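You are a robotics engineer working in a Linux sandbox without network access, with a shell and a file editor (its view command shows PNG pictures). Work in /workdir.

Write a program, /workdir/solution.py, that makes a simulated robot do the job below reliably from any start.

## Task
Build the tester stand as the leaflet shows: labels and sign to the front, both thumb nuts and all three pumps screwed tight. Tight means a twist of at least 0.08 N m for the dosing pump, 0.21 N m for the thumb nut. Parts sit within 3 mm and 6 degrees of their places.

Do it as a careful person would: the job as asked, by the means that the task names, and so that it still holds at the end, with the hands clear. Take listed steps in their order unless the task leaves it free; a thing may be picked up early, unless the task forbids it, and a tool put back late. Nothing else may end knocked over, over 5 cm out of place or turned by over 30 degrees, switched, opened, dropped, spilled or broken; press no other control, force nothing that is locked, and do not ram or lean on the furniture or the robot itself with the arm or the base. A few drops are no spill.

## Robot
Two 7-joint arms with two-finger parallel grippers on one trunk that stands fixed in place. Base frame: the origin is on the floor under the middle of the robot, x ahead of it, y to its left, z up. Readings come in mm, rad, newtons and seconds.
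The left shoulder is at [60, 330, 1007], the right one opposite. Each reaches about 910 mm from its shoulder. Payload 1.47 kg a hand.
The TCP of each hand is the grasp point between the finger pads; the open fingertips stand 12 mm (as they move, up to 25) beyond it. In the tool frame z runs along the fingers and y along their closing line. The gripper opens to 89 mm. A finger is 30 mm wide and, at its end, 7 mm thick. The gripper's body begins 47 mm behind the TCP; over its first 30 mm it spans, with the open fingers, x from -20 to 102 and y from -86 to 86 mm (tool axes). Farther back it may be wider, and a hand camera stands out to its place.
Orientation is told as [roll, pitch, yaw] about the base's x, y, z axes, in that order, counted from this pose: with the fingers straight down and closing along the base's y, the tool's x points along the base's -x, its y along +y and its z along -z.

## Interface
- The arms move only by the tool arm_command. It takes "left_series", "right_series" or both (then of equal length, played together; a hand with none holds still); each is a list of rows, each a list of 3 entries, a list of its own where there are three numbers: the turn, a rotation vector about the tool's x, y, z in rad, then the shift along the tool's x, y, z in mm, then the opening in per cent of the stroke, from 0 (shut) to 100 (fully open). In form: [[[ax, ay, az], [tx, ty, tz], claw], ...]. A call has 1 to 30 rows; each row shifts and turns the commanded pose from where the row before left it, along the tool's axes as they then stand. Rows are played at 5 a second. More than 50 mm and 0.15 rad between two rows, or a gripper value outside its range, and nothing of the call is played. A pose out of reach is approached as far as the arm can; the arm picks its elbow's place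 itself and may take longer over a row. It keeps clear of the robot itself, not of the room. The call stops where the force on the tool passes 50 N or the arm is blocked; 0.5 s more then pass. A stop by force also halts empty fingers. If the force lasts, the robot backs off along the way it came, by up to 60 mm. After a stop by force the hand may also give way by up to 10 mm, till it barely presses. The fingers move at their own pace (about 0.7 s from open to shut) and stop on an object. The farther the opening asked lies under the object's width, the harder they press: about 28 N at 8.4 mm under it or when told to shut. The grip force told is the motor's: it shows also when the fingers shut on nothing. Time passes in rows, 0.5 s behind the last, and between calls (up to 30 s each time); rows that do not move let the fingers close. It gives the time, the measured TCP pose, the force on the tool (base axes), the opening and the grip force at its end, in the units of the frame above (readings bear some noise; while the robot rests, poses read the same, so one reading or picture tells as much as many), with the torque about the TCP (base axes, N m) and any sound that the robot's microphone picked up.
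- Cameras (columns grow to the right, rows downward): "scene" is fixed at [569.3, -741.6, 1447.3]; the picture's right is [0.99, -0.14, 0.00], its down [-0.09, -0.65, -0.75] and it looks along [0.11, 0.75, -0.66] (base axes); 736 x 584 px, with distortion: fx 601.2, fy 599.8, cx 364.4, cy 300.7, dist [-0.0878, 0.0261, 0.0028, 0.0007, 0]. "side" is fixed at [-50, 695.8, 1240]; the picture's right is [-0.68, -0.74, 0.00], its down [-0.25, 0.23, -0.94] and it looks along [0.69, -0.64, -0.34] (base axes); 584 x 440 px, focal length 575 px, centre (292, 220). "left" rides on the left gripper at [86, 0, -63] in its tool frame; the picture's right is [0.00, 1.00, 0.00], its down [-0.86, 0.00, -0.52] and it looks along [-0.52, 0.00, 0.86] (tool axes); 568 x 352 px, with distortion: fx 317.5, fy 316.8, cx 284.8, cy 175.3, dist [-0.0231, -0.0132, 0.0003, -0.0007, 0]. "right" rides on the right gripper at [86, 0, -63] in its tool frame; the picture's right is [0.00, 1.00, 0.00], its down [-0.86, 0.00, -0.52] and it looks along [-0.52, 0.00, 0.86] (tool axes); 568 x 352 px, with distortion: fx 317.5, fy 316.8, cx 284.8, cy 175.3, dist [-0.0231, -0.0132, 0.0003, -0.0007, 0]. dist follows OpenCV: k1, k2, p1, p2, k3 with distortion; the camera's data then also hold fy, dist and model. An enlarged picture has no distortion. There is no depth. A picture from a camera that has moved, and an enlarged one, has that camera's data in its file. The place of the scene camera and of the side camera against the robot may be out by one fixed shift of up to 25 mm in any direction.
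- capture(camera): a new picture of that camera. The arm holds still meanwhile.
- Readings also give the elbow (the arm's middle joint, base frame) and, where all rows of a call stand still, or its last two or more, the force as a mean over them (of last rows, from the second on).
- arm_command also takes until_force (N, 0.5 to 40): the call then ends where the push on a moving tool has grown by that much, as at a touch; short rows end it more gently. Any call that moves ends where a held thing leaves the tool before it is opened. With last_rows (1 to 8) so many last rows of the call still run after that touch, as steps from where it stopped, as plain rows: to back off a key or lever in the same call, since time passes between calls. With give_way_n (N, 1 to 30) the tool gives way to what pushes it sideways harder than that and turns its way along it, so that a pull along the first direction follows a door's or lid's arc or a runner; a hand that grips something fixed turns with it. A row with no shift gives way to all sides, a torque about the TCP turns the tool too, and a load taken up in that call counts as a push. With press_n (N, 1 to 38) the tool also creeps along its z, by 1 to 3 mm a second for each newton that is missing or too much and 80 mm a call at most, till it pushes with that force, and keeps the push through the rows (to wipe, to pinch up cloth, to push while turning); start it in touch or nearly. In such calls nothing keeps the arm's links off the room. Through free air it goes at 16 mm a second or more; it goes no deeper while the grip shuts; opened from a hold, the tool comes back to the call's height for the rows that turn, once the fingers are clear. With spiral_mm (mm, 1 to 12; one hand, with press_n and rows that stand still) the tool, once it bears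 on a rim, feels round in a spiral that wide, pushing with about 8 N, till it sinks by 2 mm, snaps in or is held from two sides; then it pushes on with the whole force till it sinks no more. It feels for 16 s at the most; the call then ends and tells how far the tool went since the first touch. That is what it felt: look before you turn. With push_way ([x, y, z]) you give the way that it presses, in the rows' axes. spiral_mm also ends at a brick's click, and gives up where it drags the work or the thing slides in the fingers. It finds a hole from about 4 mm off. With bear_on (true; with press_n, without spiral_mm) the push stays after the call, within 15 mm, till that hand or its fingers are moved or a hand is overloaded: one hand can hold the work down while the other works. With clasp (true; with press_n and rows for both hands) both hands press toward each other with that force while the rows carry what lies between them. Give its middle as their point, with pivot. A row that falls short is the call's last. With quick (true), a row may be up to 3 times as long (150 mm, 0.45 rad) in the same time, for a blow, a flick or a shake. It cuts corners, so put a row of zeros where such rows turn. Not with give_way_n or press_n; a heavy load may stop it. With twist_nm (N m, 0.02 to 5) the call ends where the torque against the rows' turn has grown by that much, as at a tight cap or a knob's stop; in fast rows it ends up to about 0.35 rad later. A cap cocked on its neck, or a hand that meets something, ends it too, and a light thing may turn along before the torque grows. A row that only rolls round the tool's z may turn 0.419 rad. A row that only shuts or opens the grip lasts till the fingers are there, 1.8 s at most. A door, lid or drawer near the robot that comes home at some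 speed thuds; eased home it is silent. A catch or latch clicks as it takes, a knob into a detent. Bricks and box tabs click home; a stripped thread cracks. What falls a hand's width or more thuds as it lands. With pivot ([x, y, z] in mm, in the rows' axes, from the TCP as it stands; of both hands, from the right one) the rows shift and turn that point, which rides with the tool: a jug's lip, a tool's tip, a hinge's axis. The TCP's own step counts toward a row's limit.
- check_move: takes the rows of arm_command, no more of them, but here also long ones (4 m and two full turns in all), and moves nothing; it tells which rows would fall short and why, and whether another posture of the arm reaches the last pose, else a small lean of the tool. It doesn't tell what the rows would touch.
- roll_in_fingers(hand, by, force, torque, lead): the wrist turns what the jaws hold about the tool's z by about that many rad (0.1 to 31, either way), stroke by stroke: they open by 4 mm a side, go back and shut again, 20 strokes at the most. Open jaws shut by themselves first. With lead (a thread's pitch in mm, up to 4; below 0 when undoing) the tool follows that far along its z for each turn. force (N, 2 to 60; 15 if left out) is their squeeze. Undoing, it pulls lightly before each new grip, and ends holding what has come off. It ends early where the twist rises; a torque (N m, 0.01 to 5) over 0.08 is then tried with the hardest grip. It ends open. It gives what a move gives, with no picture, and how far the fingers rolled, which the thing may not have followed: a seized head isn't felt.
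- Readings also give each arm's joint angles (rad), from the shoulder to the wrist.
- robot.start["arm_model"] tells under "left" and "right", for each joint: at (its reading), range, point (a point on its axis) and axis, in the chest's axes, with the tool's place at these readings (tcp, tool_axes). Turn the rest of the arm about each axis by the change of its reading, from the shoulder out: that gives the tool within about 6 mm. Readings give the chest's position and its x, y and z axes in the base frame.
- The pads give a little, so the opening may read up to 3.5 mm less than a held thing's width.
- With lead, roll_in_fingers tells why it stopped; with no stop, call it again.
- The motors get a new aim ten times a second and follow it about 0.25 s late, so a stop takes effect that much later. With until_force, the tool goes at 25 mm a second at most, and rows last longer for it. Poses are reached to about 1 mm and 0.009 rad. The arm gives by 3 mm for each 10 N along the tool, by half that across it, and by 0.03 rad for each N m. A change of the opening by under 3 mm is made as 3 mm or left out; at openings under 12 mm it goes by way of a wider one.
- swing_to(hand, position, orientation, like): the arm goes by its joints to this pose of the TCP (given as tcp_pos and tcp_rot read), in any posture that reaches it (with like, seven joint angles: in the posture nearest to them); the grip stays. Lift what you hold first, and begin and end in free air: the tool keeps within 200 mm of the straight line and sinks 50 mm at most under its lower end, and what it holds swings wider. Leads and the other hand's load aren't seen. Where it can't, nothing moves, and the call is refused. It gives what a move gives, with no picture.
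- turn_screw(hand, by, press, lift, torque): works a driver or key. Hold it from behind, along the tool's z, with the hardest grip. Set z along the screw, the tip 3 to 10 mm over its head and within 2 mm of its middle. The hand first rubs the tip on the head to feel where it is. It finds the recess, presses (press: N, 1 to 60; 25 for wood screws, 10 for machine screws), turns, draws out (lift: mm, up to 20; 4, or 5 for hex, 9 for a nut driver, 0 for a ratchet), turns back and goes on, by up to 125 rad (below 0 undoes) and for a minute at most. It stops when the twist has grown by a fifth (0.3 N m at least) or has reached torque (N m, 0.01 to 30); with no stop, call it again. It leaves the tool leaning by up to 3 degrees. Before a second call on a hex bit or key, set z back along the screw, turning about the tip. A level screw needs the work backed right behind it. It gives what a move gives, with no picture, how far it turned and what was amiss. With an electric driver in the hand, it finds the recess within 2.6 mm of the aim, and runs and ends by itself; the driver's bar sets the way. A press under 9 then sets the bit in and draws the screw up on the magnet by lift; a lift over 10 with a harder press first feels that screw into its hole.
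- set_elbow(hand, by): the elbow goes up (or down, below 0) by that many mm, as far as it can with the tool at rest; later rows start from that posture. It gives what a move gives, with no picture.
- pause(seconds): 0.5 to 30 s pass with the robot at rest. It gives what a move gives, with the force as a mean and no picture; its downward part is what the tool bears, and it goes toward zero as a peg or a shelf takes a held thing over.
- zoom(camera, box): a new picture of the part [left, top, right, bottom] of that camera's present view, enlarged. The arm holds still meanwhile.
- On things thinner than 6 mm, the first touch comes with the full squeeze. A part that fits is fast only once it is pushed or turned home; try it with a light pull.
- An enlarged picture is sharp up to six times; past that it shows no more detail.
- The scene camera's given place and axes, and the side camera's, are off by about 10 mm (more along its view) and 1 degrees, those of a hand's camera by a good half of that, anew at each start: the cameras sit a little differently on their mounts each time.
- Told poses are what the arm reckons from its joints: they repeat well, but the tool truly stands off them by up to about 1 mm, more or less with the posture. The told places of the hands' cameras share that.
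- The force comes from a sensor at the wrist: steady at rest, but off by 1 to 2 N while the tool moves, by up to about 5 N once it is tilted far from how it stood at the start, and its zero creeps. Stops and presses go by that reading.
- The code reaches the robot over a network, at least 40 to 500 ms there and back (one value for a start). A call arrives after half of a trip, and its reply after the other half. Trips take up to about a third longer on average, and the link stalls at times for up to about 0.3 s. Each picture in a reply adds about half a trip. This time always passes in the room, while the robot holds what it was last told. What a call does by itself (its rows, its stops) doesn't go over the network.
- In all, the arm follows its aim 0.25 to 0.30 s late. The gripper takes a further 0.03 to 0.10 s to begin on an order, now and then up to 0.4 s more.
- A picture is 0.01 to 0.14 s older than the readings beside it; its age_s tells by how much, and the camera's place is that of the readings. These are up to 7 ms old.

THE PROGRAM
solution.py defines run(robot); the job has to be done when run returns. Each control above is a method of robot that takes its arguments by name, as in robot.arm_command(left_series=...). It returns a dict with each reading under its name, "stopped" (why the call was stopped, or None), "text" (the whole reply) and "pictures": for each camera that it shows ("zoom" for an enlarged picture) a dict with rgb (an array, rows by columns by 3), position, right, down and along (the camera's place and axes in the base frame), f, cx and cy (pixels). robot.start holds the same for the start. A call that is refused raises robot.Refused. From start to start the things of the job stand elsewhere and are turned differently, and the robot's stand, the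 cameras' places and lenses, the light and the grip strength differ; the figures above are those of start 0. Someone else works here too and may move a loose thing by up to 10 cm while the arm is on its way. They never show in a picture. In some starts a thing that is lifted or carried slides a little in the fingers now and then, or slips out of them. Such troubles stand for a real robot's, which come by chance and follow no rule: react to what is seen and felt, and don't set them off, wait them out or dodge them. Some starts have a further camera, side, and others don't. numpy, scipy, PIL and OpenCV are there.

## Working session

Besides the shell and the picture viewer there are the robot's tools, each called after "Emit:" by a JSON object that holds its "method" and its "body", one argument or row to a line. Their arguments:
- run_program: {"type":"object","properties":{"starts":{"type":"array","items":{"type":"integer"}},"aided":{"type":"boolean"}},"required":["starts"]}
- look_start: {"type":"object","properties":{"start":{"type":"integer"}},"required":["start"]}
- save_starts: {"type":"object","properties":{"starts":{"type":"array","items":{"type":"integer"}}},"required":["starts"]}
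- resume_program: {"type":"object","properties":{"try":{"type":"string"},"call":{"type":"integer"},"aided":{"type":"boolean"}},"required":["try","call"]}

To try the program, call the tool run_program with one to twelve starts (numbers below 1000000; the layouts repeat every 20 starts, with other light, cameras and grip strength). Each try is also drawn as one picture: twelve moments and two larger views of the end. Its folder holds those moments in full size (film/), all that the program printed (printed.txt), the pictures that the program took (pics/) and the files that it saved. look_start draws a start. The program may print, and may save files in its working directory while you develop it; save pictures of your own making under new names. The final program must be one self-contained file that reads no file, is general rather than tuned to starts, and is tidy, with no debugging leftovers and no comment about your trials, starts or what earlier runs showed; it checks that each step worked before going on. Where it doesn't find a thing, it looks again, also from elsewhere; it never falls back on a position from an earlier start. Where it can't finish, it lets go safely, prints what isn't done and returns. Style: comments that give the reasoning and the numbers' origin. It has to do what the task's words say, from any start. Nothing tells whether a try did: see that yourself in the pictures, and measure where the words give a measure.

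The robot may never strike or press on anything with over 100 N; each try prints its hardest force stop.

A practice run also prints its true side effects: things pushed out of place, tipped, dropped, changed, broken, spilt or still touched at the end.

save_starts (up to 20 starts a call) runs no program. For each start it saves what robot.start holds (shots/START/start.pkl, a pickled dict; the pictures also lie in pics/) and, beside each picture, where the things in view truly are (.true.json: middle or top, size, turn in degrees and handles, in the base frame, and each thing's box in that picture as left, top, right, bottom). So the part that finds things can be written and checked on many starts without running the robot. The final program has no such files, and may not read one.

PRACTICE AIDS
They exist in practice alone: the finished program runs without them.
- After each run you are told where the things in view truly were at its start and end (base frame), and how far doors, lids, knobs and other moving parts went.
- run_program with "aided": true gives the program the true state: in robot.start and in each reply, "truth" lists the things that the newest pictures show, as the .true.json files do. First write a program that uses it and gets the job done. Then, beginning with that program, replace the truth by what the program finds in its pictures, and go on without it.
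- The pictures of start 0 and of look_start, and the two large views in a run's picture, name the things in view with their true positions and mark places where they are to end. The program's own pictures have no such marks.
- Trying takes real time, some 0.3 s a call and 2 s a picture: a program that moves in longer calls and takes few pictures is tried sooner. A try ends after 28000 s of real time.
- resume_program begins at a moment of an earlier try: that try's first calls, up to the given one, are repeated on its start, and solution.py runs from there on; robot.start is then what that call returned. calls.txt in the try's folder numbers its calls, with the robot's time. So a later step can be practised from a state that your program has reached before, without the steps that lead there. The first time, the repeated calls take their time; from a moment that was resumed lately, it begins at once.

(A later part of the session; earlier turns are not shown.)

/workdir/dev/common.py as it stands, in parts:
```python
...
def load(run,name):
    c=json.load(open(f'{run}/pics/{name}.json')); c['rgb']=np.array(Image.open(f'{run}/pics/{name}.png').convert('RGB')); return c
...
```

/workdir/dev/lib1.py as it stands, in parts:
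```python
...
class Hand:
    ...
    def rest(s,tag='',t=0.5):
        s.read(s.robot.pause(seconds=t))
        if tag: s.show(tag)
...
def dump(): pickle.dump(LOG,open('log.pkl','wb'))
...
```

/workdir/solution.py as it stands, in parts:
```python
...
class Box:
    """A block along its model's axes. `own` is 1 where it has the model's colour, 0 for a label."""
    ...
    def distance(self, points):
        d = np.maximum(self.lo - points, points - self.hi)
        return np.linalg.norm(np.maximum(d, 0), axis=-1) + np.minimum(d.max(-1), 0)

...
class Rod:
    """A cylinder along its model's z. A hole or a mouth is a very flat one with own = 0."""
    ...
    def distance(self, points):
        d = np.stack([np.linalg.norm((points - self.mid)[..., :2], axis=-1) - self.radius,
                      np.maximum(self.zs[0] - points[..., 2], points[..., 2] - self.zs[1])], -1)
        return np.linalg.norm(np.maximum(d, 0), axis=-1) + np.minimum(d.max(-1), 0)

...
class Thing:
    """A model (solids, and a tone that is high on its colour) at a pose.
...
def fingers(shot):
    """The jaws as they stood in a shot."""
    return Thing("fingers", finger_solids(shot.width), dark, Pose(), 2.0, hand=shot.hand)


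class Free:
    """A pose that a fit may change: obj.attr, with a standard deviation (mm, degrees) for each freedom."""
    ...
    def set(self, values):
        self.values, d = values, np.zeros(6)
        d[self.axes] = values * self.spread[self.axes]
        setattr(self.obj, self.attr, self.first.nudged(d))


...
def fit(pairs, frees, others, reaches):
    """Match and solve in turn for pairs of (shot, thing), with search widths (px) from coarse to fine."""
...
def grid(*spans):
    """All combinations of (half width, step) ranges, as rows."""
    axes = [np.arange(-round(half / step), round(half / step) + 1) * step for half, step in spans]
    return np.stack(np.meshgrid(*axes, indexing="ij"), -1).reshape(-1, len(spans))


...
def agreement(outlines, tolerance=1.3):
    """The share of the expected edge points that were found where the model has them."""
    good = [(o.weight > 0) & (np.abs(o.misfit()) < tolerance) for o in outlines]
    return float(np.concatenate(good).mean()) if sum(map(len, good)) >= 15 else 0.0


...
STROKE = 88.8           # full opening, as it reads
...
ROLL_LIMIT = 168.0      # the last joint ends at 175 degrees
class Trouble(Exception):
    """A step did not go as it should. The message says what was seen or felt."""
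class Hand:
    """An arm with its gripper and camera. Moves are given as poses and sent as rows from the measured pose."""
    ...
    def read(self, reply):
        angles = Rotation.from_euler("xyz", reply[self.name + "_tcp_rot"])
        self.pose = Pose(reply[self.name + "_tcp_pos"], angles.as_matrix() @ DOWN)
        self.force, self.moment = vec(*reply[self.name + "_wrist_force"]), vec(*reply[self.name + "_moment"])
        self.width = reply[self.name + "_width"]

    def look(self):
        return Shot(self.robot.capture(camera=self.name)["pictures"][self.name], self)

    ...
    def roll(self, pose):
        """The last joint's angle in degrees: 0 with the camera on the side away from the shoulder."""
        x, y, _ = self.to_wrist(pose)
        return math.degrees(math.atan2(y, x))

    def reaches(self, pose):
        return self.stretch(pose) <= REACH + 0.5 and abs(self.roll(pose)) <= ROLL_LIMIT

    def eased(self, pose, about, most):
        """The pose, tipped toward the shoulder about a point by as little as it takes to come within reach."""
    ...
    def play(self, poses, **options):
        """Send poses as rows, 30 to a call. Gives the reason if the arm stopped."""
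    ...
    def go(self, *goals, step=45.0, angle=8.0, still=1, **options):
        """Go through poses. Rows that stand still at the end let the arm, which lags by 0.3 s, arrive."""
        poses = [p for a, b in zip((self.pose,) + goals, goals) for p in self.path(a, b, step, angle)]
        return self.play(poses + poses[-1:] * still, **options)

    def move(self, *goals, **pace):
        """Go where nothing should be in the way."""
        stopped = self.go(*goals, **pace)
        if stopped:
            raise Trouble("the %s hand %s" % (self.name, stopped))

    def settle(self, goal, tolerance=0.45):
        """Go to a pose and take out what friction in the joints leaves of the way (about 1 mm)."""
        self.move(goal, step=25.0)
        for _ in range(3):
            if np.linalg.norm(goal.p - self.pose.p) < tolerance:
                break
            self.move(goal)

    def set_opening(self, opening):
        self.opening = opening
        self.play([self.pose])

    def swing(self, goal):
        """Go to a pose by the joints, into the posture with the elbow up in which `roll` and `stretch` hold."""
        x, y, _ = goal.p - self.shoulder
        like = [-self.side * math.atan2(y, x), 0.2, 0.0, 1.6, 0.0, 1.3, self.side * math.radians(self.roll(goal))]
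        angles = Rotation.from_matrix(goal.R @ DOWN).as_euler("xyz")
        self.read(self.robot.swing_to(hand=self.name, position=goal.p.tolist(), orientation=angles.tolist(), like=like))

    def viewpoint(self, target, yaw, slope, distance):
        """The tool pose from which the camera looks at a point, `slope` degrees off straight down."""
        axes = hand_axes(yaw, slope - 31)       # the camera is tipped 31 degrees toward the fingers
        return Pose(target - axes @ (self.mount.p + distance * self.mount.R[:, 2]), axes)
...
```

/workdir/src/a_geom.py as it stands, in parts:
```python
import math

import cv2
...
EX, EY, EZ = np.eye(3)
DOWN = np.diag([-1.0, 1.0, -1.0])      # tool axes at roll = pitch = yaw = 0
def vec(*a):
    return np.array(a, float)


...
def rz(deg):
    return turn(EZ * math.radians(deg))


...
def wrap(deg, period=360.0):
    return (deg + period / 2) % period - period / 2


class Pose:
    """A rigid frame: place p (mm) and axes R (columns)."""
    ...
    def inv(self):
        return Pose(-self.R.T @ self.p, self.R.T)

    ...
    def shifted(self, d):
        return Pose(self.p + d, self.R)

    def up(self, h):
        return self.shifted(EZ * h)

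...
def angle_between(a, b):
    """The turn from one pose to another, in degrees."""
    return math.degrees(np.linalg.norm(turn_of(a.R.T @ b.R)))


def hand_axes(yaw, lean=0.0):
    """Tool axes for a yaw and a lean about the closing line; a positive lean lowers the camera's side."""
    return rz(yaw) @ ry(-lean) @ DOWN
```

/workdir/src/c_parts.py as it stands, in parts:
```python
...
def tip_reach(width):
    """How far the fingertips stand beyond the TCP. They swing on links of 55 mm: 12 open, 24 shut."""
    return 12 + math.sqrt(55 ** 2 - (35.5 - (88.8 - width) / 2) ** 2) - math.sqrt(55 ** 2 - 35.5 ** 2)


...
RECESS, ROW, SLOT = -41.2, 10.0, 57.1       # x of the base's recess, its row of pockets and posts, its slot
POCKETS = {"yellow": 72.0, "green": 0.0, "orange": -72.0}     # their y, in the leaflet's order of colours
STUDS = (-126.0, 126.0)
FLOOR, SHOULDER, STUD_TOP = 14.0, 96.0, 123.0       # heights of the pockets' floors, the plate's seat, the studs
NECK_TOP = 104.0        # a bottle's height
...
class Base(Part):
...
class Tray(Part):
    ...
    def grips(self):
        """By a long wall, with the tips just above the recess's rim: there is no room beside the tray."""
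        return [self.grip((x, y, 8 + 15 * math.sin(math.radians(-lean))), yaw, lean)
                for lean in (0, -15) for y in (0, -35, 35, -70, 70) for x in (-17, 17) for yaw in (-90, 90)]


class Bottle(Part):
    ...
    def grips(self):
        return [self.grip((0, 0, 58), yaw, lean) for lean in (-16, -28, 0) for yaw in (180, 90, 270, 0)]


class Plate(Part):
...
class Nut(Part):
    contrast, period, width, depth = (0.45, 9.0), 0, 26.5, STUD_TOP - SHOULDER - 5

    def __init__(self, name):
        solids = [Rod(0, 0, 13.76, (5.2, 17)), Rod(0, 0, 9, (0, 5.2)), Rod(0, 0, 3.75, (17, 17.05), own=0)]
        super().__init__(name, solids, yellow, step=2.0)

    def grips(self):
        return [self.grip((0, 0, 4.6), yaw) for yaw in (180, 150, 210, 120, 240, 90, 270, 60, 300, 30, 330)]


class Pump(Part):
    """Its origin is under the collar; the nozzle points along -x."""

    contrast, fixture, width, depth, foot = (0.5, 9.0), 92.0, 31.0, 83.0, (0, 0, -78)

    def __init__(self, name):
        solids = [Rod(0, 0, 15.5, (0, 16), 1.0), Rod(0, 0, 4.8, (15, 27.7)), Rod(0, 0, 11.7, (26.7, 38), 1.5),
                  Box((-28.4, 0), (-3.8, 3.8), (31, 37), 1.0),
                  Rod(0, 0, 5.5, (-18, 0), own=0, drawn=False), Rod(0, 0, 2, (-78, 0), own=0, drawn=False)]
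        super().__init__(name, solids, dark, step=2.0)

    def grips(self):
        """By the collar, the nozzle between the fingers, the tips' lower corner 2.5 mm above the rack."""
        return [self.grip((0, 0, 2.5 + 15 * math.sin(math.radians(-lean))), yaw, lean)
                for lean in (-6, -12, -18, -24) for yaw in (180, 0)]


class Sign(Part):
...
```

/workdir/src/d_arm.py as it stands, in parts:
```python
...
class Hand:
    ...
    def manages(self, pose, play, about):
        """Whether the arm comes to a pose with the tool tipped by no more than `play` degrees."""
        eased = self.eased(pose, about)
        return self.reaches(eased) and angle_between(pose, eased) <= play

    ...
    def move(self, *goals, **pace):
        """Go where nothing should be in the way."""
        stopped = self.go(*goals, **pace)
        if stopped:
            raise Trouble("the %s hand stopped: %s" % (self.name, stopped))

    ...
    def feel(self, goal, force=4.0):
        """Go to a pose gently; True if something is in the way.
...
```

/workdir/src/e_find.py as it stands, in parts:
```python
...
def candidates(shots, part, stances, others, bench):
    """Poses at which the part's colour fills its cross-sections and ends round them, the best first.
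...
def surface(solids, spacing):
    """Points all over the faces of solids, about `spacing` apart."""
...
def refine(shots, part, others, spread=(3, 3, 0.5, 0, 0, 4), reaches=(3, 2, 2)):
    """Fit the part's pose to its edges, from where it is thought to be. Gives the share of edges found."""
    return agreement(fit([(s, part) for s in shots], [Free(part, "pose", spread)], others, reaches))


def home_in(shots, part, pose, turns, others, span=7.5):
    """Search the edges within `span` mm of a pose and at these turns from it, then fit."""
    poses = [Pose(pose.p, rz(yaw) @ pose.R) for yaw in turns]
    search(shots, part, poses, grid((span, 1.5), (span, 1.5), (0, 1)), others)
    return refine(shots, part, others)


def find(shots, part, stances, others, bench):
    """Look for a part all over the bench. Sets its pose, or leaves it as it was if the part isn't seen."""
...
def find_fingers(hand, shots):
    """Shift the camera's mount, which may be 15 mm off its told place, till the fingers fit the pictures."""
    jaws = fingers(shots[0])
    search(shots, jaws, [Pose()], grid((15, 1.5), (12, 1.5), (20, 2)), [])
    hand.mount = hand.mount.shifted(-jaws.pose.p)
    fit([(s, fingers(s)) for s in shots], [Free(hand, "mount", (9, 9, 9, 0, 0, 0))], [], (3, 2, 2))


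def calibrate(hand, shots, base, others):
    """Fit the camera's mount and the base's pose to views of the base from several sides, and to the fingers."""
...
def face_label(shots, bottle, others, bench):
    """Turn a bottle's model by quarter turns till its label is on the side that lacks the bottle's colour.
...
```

```bash
cd /workdir && cat > src/f_scene.py <<'EOF'


# --------------------------------------------------------------------------------------------
# The bench: what stands where, how the hands get about, and where they look
# --------------------------------------------------------------------------------------------

MARGIN = 15.0           # kept from everything on free paths; the arm strays by a few mm at speed
BENCH = 740.0           # the bench's height as a first guess; the survey measures it under the base


def hand_solids(width):
    """The gripper with its camera and wrist, in the tool's frame, measured on pictures of it."""
    half, tip = width / 2, tip_reach(width)
    span = max(60, half + 42)
    solids = [Box((-20, 20), (-span, span), (-78, -40)), Box((20, 102), (-25, 25), (-100, -47)),
              Box((-53, 53), (-60, 60), (-150, -78)), Rod(0, 0, 55, (-250, -150))]
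    for s in (1, -1):
        for low, high, thickness in ((0, 6, 9), (6, 40, 16), (40, 50, 27), (50, 64, 40)):
            solids.append(Box((-15, 15), (s * half, s * (half + thickness)), (tip - high, tip - low)))
    return solids


@functools.lru_cache(maxsize=None)
def hand_points(width):
    return surface(hand_solids(width), 8.0)


class Scene:
    def __init__(self, robot):
        self.hands = [Hand(robot, "left"), Hand(robot, "right")]
        self.bench = BENCH
        self.base, self.tray, self.plate, self.sign = Base(), Tray(), Plate(), Sign()
        self.bottles = {"yellow": Bottle("yellow", yellow), "green": Bottle("green", green),
                        "orange": Bottle("orange", orange)}
        self.nuts = [Nut("thumb nut") for _ in STUDS]
        self.pumps = [Pump("dosing pump") for _ in POCKETS]
        # In the order in which they are looked for: a large part hides a small one of its colour.
        self.parts = [self.sign, *self.bottles.values(), self.plate, self.tray, *self.pumps, *self.nuts]
        self.fixtures, self.parked = [], set()

    def things(self):
        return [p for p in [self.base] + self.parts if p.pose is not None and not p.lost] + self.fixtures

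    def stand(self):
        return [self.base] + [p for p in self.parts if p.holder is self.base and not p.lost]

    # Keeping clear

    def obstacles(self, hand, but=None):
        """What a hand may run into. The far end of the bench isn't surveyed, so it counts as taken."""
        room = [Box((480, 1500), (-1000, 1000), (self.bench - 40, self.bench)), Box((890, 1500), (-1000, 1000), (0, 1500))]
        other = self.hands[hand is self.hands[0]]
        return [t for t in self.things() if t.holder is not hand and t is not but] + \
            [Thing("room", room, pose=Pose()), Thing("other hand", hand_solids(other.width), pose=other.pose)]

    def clearances(self, hand, poses, opening, but=None, loaded=True):
        """For each pose, the gap between the hand with its load and all else, up to a little over the margin."""
        cloud = hand_points(round(opening))
        if hand.load and loaded:
            cloud = np.concatenate([cloud, hand.load.pose(surface(hand.load.solids, 6.0))])
        points = np.array([pose(cloud) for pose in poses])
        gaps = np.full(len(poses), MARGIN + 5)
        lows, highs = points.min(1), points.max(1)
        for thing in self.obstacles(hand, but):
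            corners = thing.place()((thing.lo + thing.hi) / 2 + (thing.hi - thing.lo) / 2 * grid(*[(1, 1)] * 3))
            low, high = corners.min(0) - MARGIN - 5, corners.max(0) + MARGIN + 5
            for i in np.flatnonzero(((highs > low) & (lows < high)).all(1)):
                near = points[i][((points[i] > low) & (points[i] < high)).all(1)]
                if len(near):
                    gaps[i] = min(gaps[i], thing.distance(near).min())
        return gaps

    def route(self, hand, goal):
        """Poses to go through to a goal: the shortest way that keeps the margin, over things or before them."""
        start, opening = hand.pose, hand.width if hand.load else max(hand.width, hand.opening)
        ways = [(goal,)]
        for rise in (0, 25, 55, 100, 160):
            for lane in (900, 650, 570, 480):
                top = max(start.p[2], goal.p[2]) + rise
                ways.append(tuple(Pose((min(p.p[0], lane), p.p[1], top), p.R) for p in (start, goal)) + (goal,))
        ends = self.clearances(hand, [start, hand.eased(goal)], opening)
        best, best_way = -MARGIN / 2, None
        for way in sorted(ways, key=lambda w: sum(np.linalg.norm(b.p - a.p) for a, b in zip((start,) + w, w))):
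            poses = [p for a, b in zip((start,) + way, way) for p in hand.line(a, b, 18.0, 9.0)]
            if not all(hand.reaches(p) for p in poses[1:]):
                continue
            # The ends may lie closer to things than the margin; it is asked for by degrees from there.
            needed = np.full(len(poses), MARGIN)
            for end, gap in zip((start, goal), ends):
                away = np.array([np.linalg.norm(p.p - end.p) + angle_between(p, end) for p in poses])
                needed = np.minimum(needed, gap - 1 + 0.2 * away)
            spare = (self.clearances(hand, poses, opening) - needed).min()
            if spare > best:
                best, best_way = spare, way
            if spare >= 0:
                break
        if best_way is None:
            raise Trouble("the %s hand has no clear way" % hand.name)
        return best_way

    def travel(self, hand, goal):
        """Bring a hand to a pose on a clear way. The other one, if it is empty, goes aside first."""
        for other in self.hands:
            if other is not hand and not other.load:
                self.park(other)
        self.parked.discard(hand)
        hand.move(*self.route(hand, goal), step=30.0 if hand.load else 45.0)

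    def park(self, hand):
        """To the hand's own side, before the bench and above the tallest part."""
        if hand not in self.parked:
            hand.move(*self.route(hand, Pose(hand.shoulder + vec(420, 70 * hand.side, 15), hand_axes(180))), step=45.0)
            self.parked.add(hand)

    # Looking

    def view(self, target, yaw, slope, distance):
        """A list of one shot of a point from about this direction; empty if no free hand gets there."""
        hands = sorted((h for h in self.hands if not h.load), key=lambda h: np.linalg.norm(h.shoulder - target))
        for off in (0, 15, -15, 30, -30):
            for hand in hands:
                pose = hand.viewpoint(target, yaw + off, slope, distance)
                if hand.manages(pose, 0.0, EZ) and self.clearances(hand, [pose], STROKE)[0] > MARGIN:
                    hand.opening = STROKE
                    self.travel(hand, pose)
                    return [hand.look()]
        return []

    def survey(self):
        """Find the base, calibrate both hand cameras on it, and find the parts.

        Nothing is known yet, so these views are all from above the height of the tallest part.
        """
        shots = []
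        for hand in self.hands:
            pose = hand.viewpoint(vec(630, 290 * hand.side, BENCH + 50), 12 * hand.side, 44, 380)
            hand.swing(pose)
            hand.move(pose)
            shots.append(hand.look())
        for hand in self.hands:
            side = hand.side
            hand.move(hand.viewpoint(vec(690, 0, BENCH + 30), 0, 33, 300))
            views = [hand.look()]
            find_fingers(hand, [s for s in shots + views if s.hand is hand])
            if self.base.pose is None:
                found = candidates(views, self.base, [Pose((0, 0, BENCH))], [], BENCH)
                if not found:
                    raise Trouble("the base is not in the middle of the bench")
                self.base.pose = found[0][1]
            for point, yaw, slope in (((-15, 0, 30), 150, 14), ((-10, 20 * side, 30), -100, 33)):
                hand.move(hand.viewpoint(self.base.pose(point), yaw * side, slope, 260))
                views.append(hand.look())
            if calibrate(hand, views, self.base, []) < SURE:
                raise Trouble("the base does not look as it should")
            hand.move(hand.pose.shifted(vec(-60, 0, 60)), hand.viewpoint(vec(640, 290 * side, BENCH + 50), 100 * side, 25, 330))
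            shots += [views[1], hand.look()]
            self.park(hand)
        self.bench = self.base.pose.p[2]
        for part in self.parts:
            part.lost = not find(shots, part, [Pose((0, 0, self.bench + part.fixture))], self.things(), self.bench)
        for part in self.parts:
            if part.lost:
                self.locate(part)
        self.set_fixtures()
        for bottle in self.bottles.values():
            self.read_label(bottle, shots)

    def set_fixtures(self):
        """The plate's rest, the sign's holder and the pumps' rack lie under the parts that come in them."""
        row = sorted((pump.pose.p for pump in self.pumps), key=lambda p: p[1])
        along = row[-1] - row[0]
        rack = Pose(np.mean(row, 0), rz(math.degrees(math.atan2(-along[0], along[1]))))
        self.fixtures = [
            Thing("rest", [Box((-24, 24), (-122, 122), (-16, -12)), Box((-24, 24), (100, 108), (-12, 0)),
                           Box((-24, 24), (-108, -100), (-12, 0))], pose=self.plate.pose),
            Thing("holder", [Box((-12, 12), (-90, 90), (-6, 22)), Box((-12, 12), (-100, 100), (-6, 0))], pose=self.sign.pose),
            Thing("rack", [Box((-20, 20), (-100, 100), (-92, 0)), Box((-20, 20), (-116, 116), (-92, -86))], pose=rack)]

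    def locate(self, part):
        """Find a part anew: round the place where it was last, then along the whole bench."""
        spots = [vec(640, y, self.bench) for y in (-400, -200, 0, 200, 400)]
        if part.pose is not None:
            last = vec(*part.place().p[:2], self.bench)
            spots = [last] + sorted(spots, key=lambda p: np.linalg.norm(p - last))
        part.holder, part.pose, part.lost = None, None, True
        stances = [Pose((0, 0, self.bench + height)) for height in {0.0, part.fixture}]
        for spot in spots:
            side = 1 if spot[1] > 0 else -1
            shots = self.view(spot, 0, 35, 380) + self.view(spot, 100 * side, 25, 350)
            if shots and find(shots, part, stances, self.things(), self.bench):
                part.lost = False
                if isinstance(part, Bottle):
                    self.read_label(part, shots)
                return
        raise Trouble("the %s is nowhere to be seen" % part.name)

    def read_label(self, bottle, shots):
        """Turn a bottle's model to its label, looking at one side after another till that is seen."""
        bottle.label.drawn = False
        for yaw in sorted((wrap(bottle.pose.yaw + 90 * k) for k in range(4)), key=abs) + [None]:
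            if face_label(shots, bottle, self.things(), self.bench):
                bottle.label.drawn = True
                return
            if yaw is not None:
                closer = self.view(bottle.pose((0, 0, 50)), yaw, 45, 240)
                if closer:
                    home_in(closer, bottle, bottle.pose, np.linspace(-12, 12, 7), self.things())
                shots = shots + closer
        raise Trouble("the label of the %s can't be seen" % bottle.name)
EOF
cat > src/g_job.py <<'EOF'


# --------------------------------------------------------------------------------------------
# The job
# --------------------------------------------------------------------------------------------

TRIES = 6
APPROACH = 70.0         # height above a grip at which the tips clear the part and the camera has it in the middle


class Job(Scene):

    # Choosing hand and grip

    def suits(self, hand, part, grip, place, gap):
        """Whether a hand can come down to this grip with the part at `place`, and lift it out of its seat."""
        tool, foot = place @ grip, grip.inv(part.foot)
        return hand.manages(tool, part.play, foot) and hand.manages(tool.up(part.depth + 5), 3.5, foot) and \
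            self.clearances(hand, [tool, tool.up(25), tool.up(50)], part.opening, part, loaded=False).min() > gap

    def plan(self, part, start, goals):
        """A hand and a grip that serve both where the part is and at one of the goals; None if there are none."""
        hands = sorted(self.hands, key=lambda h: np.linalg.norm(h.shoulder - start.p))
        for gap in (5.0, 1.5):
            for grip in part.grips():
                for hand in hands:
                    if self.suits(hand, part, grip, start, gap) and any(self.suits(hand, part, grip, g, 1.0) for g in goals):
                        return hand, grip
        return None

    def free_spots(self, part):
        """Places on the bench to set a part down, the nearest to the middle first."""
        body = surface(part.solids, 8.0)
        others = [t for t in self.things() if t is not part]
        for x, y in sorted(grid((60, 30), (450, 30)) + vec(575, 0), key=lambda p: np.hypot(p[0] - 560, p[1] / 3)):
            spot = Pose((x, y, self.bench))
            if min(t.distance(spot(body)).min() for t in others) > 25:
                yield spot

    def fetch(self, part, goals):
        """Get the part into a hand that can take it to a goal, by way of a free spot if none can at once."""
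        if part.holder in self.hands:
            if any(self.suits(part.holder, part, part.pose.inv, goal, 0.0) for goal in goals):
                return
            self.set_down(part, goals)
        if part.lost:
            self.locate(part)
        plan = self.plan(part, part.place(), goals)
        if plan is None:
            spot = next((s for s in self.free_spots(part) if self.plan(part, s, goals) and self.plan(part, part.place(), [s])), None)
            if spot is None:
                raise Trouble("no hand can take the %s where it is" % part.name)
            self.pick(part, *self.plan(part, part.place(), [spot]))
            self.set_down(part, goals)
            plan = self.plan(part, part.place(), goals)
        self.pick(part, *plan)

    # Taking up and setting down

    def pick(self, part, hand, grip):
        part.holder, part.pose = None, part.place()
        hand.opening = part.opening
        self.travel(hand, (part.pose @ grip).up(APPROACH))
        # It may have been moved since it was last seen.
        if home_in([hand.look()], part, part.pose, np.linspace(-8, 8, 5), self.things()) < SURE:
            part.lost = True
            raise Trouble("the %s is not where it was" % part.name)
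        tool = part.pose @ grip
        hand.move(tool.up(APPROACH - 15))
        if hand.feel(tool):
            part.lost = True
            raise Trouble("the fingers met something above the %s" % part.name)
        hand.settle(tool)
        hand.set_opening(part.width - 12)       # 8.4 mm under the width gives the full squeeze
        if abs(hand.width - part.width) > 2.2:
            part.lost = True
            raise Trouble("the fingers shut to %.1f mm on the %s" % (hand.width, part.name))
        hand.load, part.holder, part.pose = part, hand, grip.inv
        hand.move(tool.up(part.depth + 8), step=10.0)

    def sight(self, part, shot):
        """Measure how a held part sits in the fingers. The pads fix all but its slide and turn between them."""
        part.pose, others = part.pose, self.things()
        return refine([shot], part, others, (2, 0.3, 2, 0.5, 3, 0.5), (6, 3, 2))

    def align(self, shot):
        """Fit the stand to a shot, which also takes up the arm's error of up to 1 mm in this posture."""
        pairs, free = [(shot, thing) for thing in self.stand()], Free(self.base, "pose", (1.5, 1.5, 0.3, 0, 0, 0.4))
        return agreement(fit(pairs, [free], self.things(), (4, 2, 2)))

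    def let_go(self, part, holder):
        hand, place = part.holder, part.place()
        hand.set_opening(part.opening)
        hand.load, part.holder, part.pose = None, holder, holder.pose.inv @ place if holder else place
        hand.move(hand.pose.up(APPROACH), step=20.0)

    def set_down(self, part, goals):
        """Put a held part on a free spot from which it can be taken to a goal."""
        hand, grip = part.holder, part.pose.inv
        spot = next((s for s in self.free_spots(part) if self.suits(hand, part, grip, s, 0.5) and self.plan(part, s, goals)), None)
        if spot is None:
            raise Trouble("there is no free spot for the %s" % part.name)
        self.travel(hand, (spot @ grip).up(25))
        self.sight(part, hand.look())
        hand.feel((spot @ part.pose.inv).up(-3))
        self.let_go(part, None)
        part.pose = spot

    def insert(self, part, seats):
        """Lower a held part into a seat. Gives the seat and how far above it the part came to rest."""
        hand = part.holder
        seat = next(s for s in seats if self.suits(hand, part, part.pose.inv, self.base.pose @ s, 0.0))

        def tool(height):
            return (self.base.pose @ seat @ part.pose.inv).up(height)

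        self.travel(hand, tool(part.depth + 20))
        shot = hand.look()
        seen = self.align(shot), self.sight(part, shot)
        if min(seen) < SURE:
            raise Trouble("the %s and its seat do not look as they should (%.2f %.2f)" % ((part.name,) + seen))
        hand.move(tool(part.depth + 3), step=10.0)
        hand.settle(tool(part.depth + 3))
        hand.feel(tool(-3))
        return seat, (self.base.pose.inv @ part.place()).p[2] - seat.p[2]

    def recover(self, part):
        """After trouble: bring the hands up into free air, and note whether the part is still held."""
        for hand in self.hands:
            if hand.load and abs(hand.width - hand.load.width) > 2.2:
                hand.load.pose, hand.load.holder, hand.load.lost, hand.load = hand.load.place(), None, True, None
            if hand not in self.parked:
                if not hand.load:
                    hand.set_opening(max(hand.width, part.opening))
                hand.go(hand.pose.up(part.depth + 10 if hand.load else APPROACH), step=15.0)

    def persist(self, part, step, *arguments):
        """Do a step of the leaflet, looking afresh and trying again when something goes wrong."""
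        for _ in range(TRIES):
            try:
                return step(part, *arguments)
            except Trouble as trouble:
                print("trouble:", trouble)
                self.recover(part)
        raise Trouble("the %s could not be fitted" % part.name)

    def put_in(self, part, seats):
        self.fetch(part, [self.base.pose @ seat for seat in seats])
        hand = part.holder
        seat, short = self.insert(part, seats)
        if short > 2.0:
            raise Trouble("the %s stopped %.1f mm above its seat" % (part.name, short))
        self.let_go(part, self.base)
        part.pose = seat
        self.check(part, hand, seat)

    def check(self, part, hand, seat):
        share = refine([hand.look()], part, self.things(), (1.5, 1.5, 1.5, 0, 0, 2))
        note("check", part.name, round(share, 2), seat.inv @ part.pose)

    # Screwing

    def arc(self, hand, part, tool):
        """The widest span of the last joint (from, to) over which the open hand can turn round a part."""
        rolls = np.linspace(-ROLL_LIMIT + 3, ROLL_LIMIT - 3, 34)
        poses = [hand.eased(Pose(tool.p, rz(roll - hand.roll(tool)) @ tool.R)) for roll in rolls]
        free = np.r_[False, self.clearances(hand, poses, part.opening, part, loaded=False) > 2.0, False]
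        changes = np.flatnonzero(np.diff(free)).reshape(-1, 2)
        if not len(changes):
            raise Trouble("there is no room to turn the %s" % part.name)
        first, end = max(changes, key=lambda c: c[1] - c[0])
        return rolls[first + (first > 0)], rolls[end - 1 - (end < len(rolls))]

    def twist(self, hand, degrees, pace, **options):
        """Turn the tool clockwise about its own axis, `pace` degrees to a row."""
        n = max(1, math.ceil(degrees / pace))
        return hand.play([hand.pose @ Pose(R=rz(degrees * k / n)) for k in list(range(1, n + 1)) + [n]], **options)

    def stroke(self, hand, part, end):
        """Turn a held part till the last joint is at `end`, pressing lightly. True once it is tight."""
        while hand.roll(hand.pose) > end + 5:
            stopped = self.twist(hand, hand.roll(hand.pose) - end, part.pace, press_n=3.5, twist_nm=part.snug)
            if stopped and "torque grew" not in stopped:
                raise Trouble("the %s hand stopped: %s" % (hand.name, stopped))
            if stopped:
                # The stop may be a jolt. A tight thread keeps up its torque through further small steps.
                held = 0
                for _ in range(8):
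                    self.twist(hand, 2.3, 2.3)
                    held += hand.moment[2] > part.tight
                    if held == 2:
                        return True
        return False

    def screw(self, hand, part):
        """Screw a part tight that sits on its thread, held or not, and let go of it."""
        tips = vec(0, 0, part.tips)
        low, high = self.arc(hand, part, Pose(part.place().p) @ part.grip(tips, 180))
        for _ in range(part.strokes):
            if not hand.load:
                tool = Pose(part.place().p) @ part.grip(tips, part.place().yaw)
                back = part.symmetry * math.floor((high + 2 - hand.roll(tool)) / part.symmetry)
                tool = Pose(tool.p, rz(back) @ tool.R)
                hand.opening = part.opening
                if part.lift:
                    self.travel(hand, tool.up(part.lift))
                    share = home_in([hand.look()], part, part.pose, np.linspace(-20, 20, 9), self.things(), span=3)
                    note("pump", round(share, 2), part.pose)
                hand.move(tool, step=20.0)
                hand.settle(tool)
                hand.set_opening(part.width - 12)
                hand.load, part.holder, part.pose = part, hand, hand.pose.inv @ part.place()
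            tight = self.stroke(hand, part, low)
            place = self.base.pose.inv @ part.place()
            hand.set_opening(part.opening)
            hand.load, part.holder, part.pose = None, self.base, Pose((*part.seat.p[:2], place.p[2]), rz(place.yaw))
            note("stroke", part.name, place, tight)
            if part.lift or tight:
                hand.move(hand.pose.up(APPROACH if tight else part.lift), step=20.0)
            if tight:
                return
        raise Trouble("the %s does not come tight" % part.name)

    def fit_nut(self, nut, y):
        nut.seat = Pose((ROW, y, SHOULDER + 5))
        seats = [nut.seat @ Pose(R=rz(yaw)) for yaw in range(0, 360, 30)]
        self.fetch(nut, [self.base.pose @ seat for seat in seats])
        hand = nut.holder
        self.insert(nut, seats)
        self.screw(hand, nut)

    def fit_pump(self, pump, y):
        pump.seat = seat = Pose((ROW, y, FLOOR + NECK_TOP - 5))
        self.fetch(pump, [self.base.pose @ seat])
        hand = pump.holder
        _, short = self.insert(pump, [seat])
        if short > 2.5:
            raise Trouble("the %s stopped %.1f mm above its seat" % (pump.name, short))
        hand.play([hand.pose] * 3, press_n=4, push_way=(hand.pose.R.T @ -EZ).tolist())
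        self.let_go(pump, self.base)
        pump.pose = seat
        self.check(pump, hand, seat)
        self.screw(min(self.hands, key=lambda h: np.linalg.norm(h.shoulder - pump.place().p) + 5 * (h is not hand)), pump)

    def steps(self):
        """The leaflet's steps in their order: the part, what is done with it, and where."""
        yield self.tray, self.put_in, [Pose((RECESS, 0, FLOOR), rz(yaw)) for yaw in (0, 180)]
        for colour, y in sorted(POCKETS.items(), key=lambda item: item[1]):
            yield self.bottles[colour], self.put_in, [Pose((ROW, y, FLOOR))]
        yield self.plate, self.put_in, [Pose((ROW, 0, SHOULDER), rz(yaw)) for yaw in (0, 180)]
        for nut, y in zip(sorted(self.nuts, key=lambda n: n.place().p[1]), STUDS):
            yield nut, self.fit_nut, y
        for pump, y in zip(sorted(self.pumps, key=lambda p: p.place().p[1]), sorted(POCKETS.values())):
            yield pump, self.fit_pump, y


def run(robot):
    job = Job(robot)
    job.survey()
    for part, step, where in job.steps():
        job.persist(part, step, where)
    for hand in job.hands:
        job.park(hand)
EOF
python3 - <<'EOF'
p='/workdir/src/a_geom.py'; s=open(p).read()
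s=s.replace('import math\n','import functools\nimport math\n',1); open(p,'w').write(s)
p='/workdir/src/c_parts.py'; s=open(p).read()
s=s.replace('''STUD_TOP - SHOULDER - 5

''','''STUD_TOP - SHOULDER - 5
    tips, symmetry, lift, strokes, pace, snug, tight = 4.6, 45, 0.0, 20, 20.0, 0.2, 0.3

''').replace('''83.0, (0, 0, -78)
''','''83.0, (0, 0, -78)
    tips, symmetry, lift, strokes, pace, snug, tight = 2.5, 180, 48.0, 9, 11.0, 0.11, 0.15
''')
open(p,'w').write(s)
EOF
cat > dev/wrap.py <<'EOF'


# ---- dev wrapper ----
import pickle, time, traceback, os
np.set_printoptions(precision=2, suppress=True, linewidth=220)
_LOG, _TR, _JOB, _N = [], [], [], [0]
def note(*a):
    _TR.append('   # ' + ' '.join(str(x) for x in a))
def _state(job):
    who = lambda h: None if h is None else h.name
    return dict(parts=[(None if p.pose is None else (p.pose.p, p.pose.R), who(p.holder), p.lost, getattr(getattr(p, 'label', None), 'drawn', None)) for p in [job.base] + job.parts],
                fix=[(f.pose.p, f.pose.R) for f in job.fixtures], bench=job.bench,
                hands=[(h.pose.p, h.pose.R, h.width, h.opening, h.mount.p, h.mount.R, h in job.parked) for h in job.hands])
class _Spy:
    def __init__(s, r): s._r = r; s.start = r.start
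    def __getattr__(s, name):
        f = getattr(s._r, name)
        def call(**k):
            r = f(**k); _N[0] += 1
            hn = k.get('hand') or k.get('camera') or ('left' if 'left_series' in k else 'right')
            if hn not in ('left', 'right'): hn = 'left'
            rows = k.get(hn + '_series')
            line = '%d t=%.1f %s %s' % (_N[0], r.get('clock', 0), name[:4], hn[0])
            if name == 'capture':
                line += ' shot %d' % len(_LOG)
                _LOG.append((_N[0], hn, _state(_JOB[0]), r['pictures'][hn], r.get('truth')))
            elif hn + '_tcp_pos' in r:
                P = Pose(r[hn + '_tcp_pos'], Rotation.from_euler('xyz', r[hn + '_tcp_rot']).as_matrix() @ DOWN)
                line += ' n=%d %s %s F%s M%s w=%.1f' % (len(rows or []), {a: b for a, b in k.items() if a in ('until_force', 'press_n', 'twist_nm', 'spiral_mm')} or '', P,
                    np.array(r[hn + '_wrist_force']), np.array(r[hn + '_moment']), r[hn + '_width'])
                if r['stopped']: line += ' STOP ' + r['stopped'][:110]
                line += ''.join(' | ' + l[:160] for l in r['text'].split('\n') if any(w in l for w in ('sound', 'out of reach', 'spiral', 'heard')))
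            _TR.append(line)
            return r
        return call
def _traced(owner, name):
    f = owner[name] if isinstance(owner, dict) else getattr(owner, name)
    def g(*a, **k):
        t = time.process_time(); r = f(*a, **k)
        p = [x for x in a if isinstance(x, Part)]
        note(name, *[(x.name, x.pose) for x in p], r if not isinstance(r, float) else round(r, 2), 'cpu %.1f' % (time.process_time() - t), a[0].base.pose if name == 'align' else '')
        return r
    owner.__setitem__(name, g) if isinstance(owner, dict) else setattr(owner, name, g)
for _n in ('home_in', 'find', 'calibrate', 'face_label'): _traced(globals(), _n)
for _n in ('sight', 'align', 'plan', 'arc', 'insert'): _traced(Job, _n)
_init = Job.__init__
def _init2(self, robot):
    _init(self, robot); _JOB.append(self)
Job.__init__ = _init2
_persist = Job.persist
def _persist2(self, part, *a):
    note('==== STEP', part.name, 'call', _N[0]); _CK.append((_N[0], _state(self))); return _persist(self, part, *a)
Job.persist = _persist2
_CK = []
_print = print
def print(*a):
    note('PRINT', *a); _print('[%d]' % _N[0], *a)
_run = run
def run(robot):
    t = time.time()
    try:
        _run(_Spy(robot))
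    except Exception:
        note(traceback.format_exc()); _print(traceback.format_exc()[-700:])
    finally:
        _CK.append((_N[0], _state(_JOB[0])))
        _print('calls', _N[0], 'shots', len(_LOG), 'wall %.0f' % (time.time() - t))
        open('trace.txt', 'w').write('\n'.join(_TR)); pickle.dump((_LOG, _CK), open('log.pkl', 'wb'))
EOF
cat > dev/b.sh <<'EOF'
#!/bin/bash
cd /workdir; cat src/*.py dev/wrap.py "$@" > solution.py; python3 -c "import solution" && wc -l solution.py
EOF
chmod +x dev/b.sh; dev/b.sh
```

```text
1521 solution.py
```

Emit:
{"method": "run_program", "body": {
  "starts": [0]
}}

```text
start 0: the program ran to its end; ended at 153 s after 102 calls; force stops 0; side effects: ts drip is still touched; picture: runs/023_start0/film.png
truly, at the start (base frame, mm): tester bottle middle [586.0, 307.0, 792.0], turned -70.0 degrees; tester bottle middle [567.0, 406.0, 792.0], turned -103.0 degrees; tester bottle middle [568.0, 216.0, 792.0], turned -81.0 degrees; locking plate middle [685.0, 330.0, 758.0], turned -90.0 degrees; drip tray middle [638.0, -281.0, 749.0], turned -87.0 degrees; tester sign middle [770.0, 290.0, 841.0], turned -90.0 degrees; dosing pump middle [748.0, -230.0, 812.0], turned -90.0 degrees; dosing pump middle [748.0, -300.0, 812.0], turned -90.0 degrees; dosing pump middle [748.0, -370.0, 812.0], turned -90.0 degrees; thumb nut middle [558.0, -235.0, 748.0], turned -74.0 degrees; thumb nut middle [586.0, -297.0, 748.0], turned -90.0 degrees
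truly, at the end (base frame, mm): tester bottle middle [586.0, 307.0, 792.0], turned -70.0 degrees; tester bottle middle [567.0, 406.0, 792.0], turned -103.0 degrees; tester bottle middle [568.0, 216.0, 792.0], turned -81.0 degrees; locking plate middle [685.0, 330.0, 758.0], turned -90.0 degrees; drip tray middle [659.0, 0.0, 787.0], turned -90.0 degrees; tester sign middle [770.0, 290.0, 841.0], turned -90.0 degrees; dosing pump middle [748.0, -230.0, 812.0], turned -90.0 degrees; dosing pump middle [748.0, -300.0, 812.0], turned -90.0 degrees; dosing pump middle [748.0, -370.0, 812.0], turned -90.0 degrees; thumb nut middle [558.0, -235.0, 748.0], turned -74.0 degrees; thumb nut middle [586.0, -297.0, 748.0], turned -90.0 degrees; tester stand base middle [701.0, 0.0, 801.0], turned -90.0 degrees; leaflet middle [1039.0, -78.0, 873.0], turned -84.0 degrees
[44] trouble: the drip tray stopped 14.2 mm above its seat
[55] trouble: the drip tray stopped 13.7 mm above its seat
[66] trouble: the drip tray stopped 9.0 mm above its seat
[77] trouble: the drip tray stopped 7.7 mm above its seat
[88] trouble: the drip tray stopped 14.7 mm above its seat
[101] trouble: the drip tray stopped 7.5 mm above its seat
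Traceback (most recent call last):
  File "solution.py", line 1515, in run
    _run(_Spy(robot))
    ~~~~^^^^^^^^^^^^^
  File "solution.py", line 1451, in run
    job.persist(part, step, where)
    ~~~~~~~~~~~^^^^^^^^^^^^^^^^^^^
  File "solution.py", line 1505, in _persist2
    note('==== STEP', part.name, 'call', _N[0]); _CK.append((_N[0], _state(self))); return _persist(self, part, *a)
                                                                                           ~~~~~~~~^^^^^^^^^^^^^^^^
  File "solution.py", line 1335, in persist
    raise Trouble("the %s could not be fitted" % part.name)
<run_path>.Trouble: the drip tray could not be fitted

calls 102 shots 17 wall 140
```

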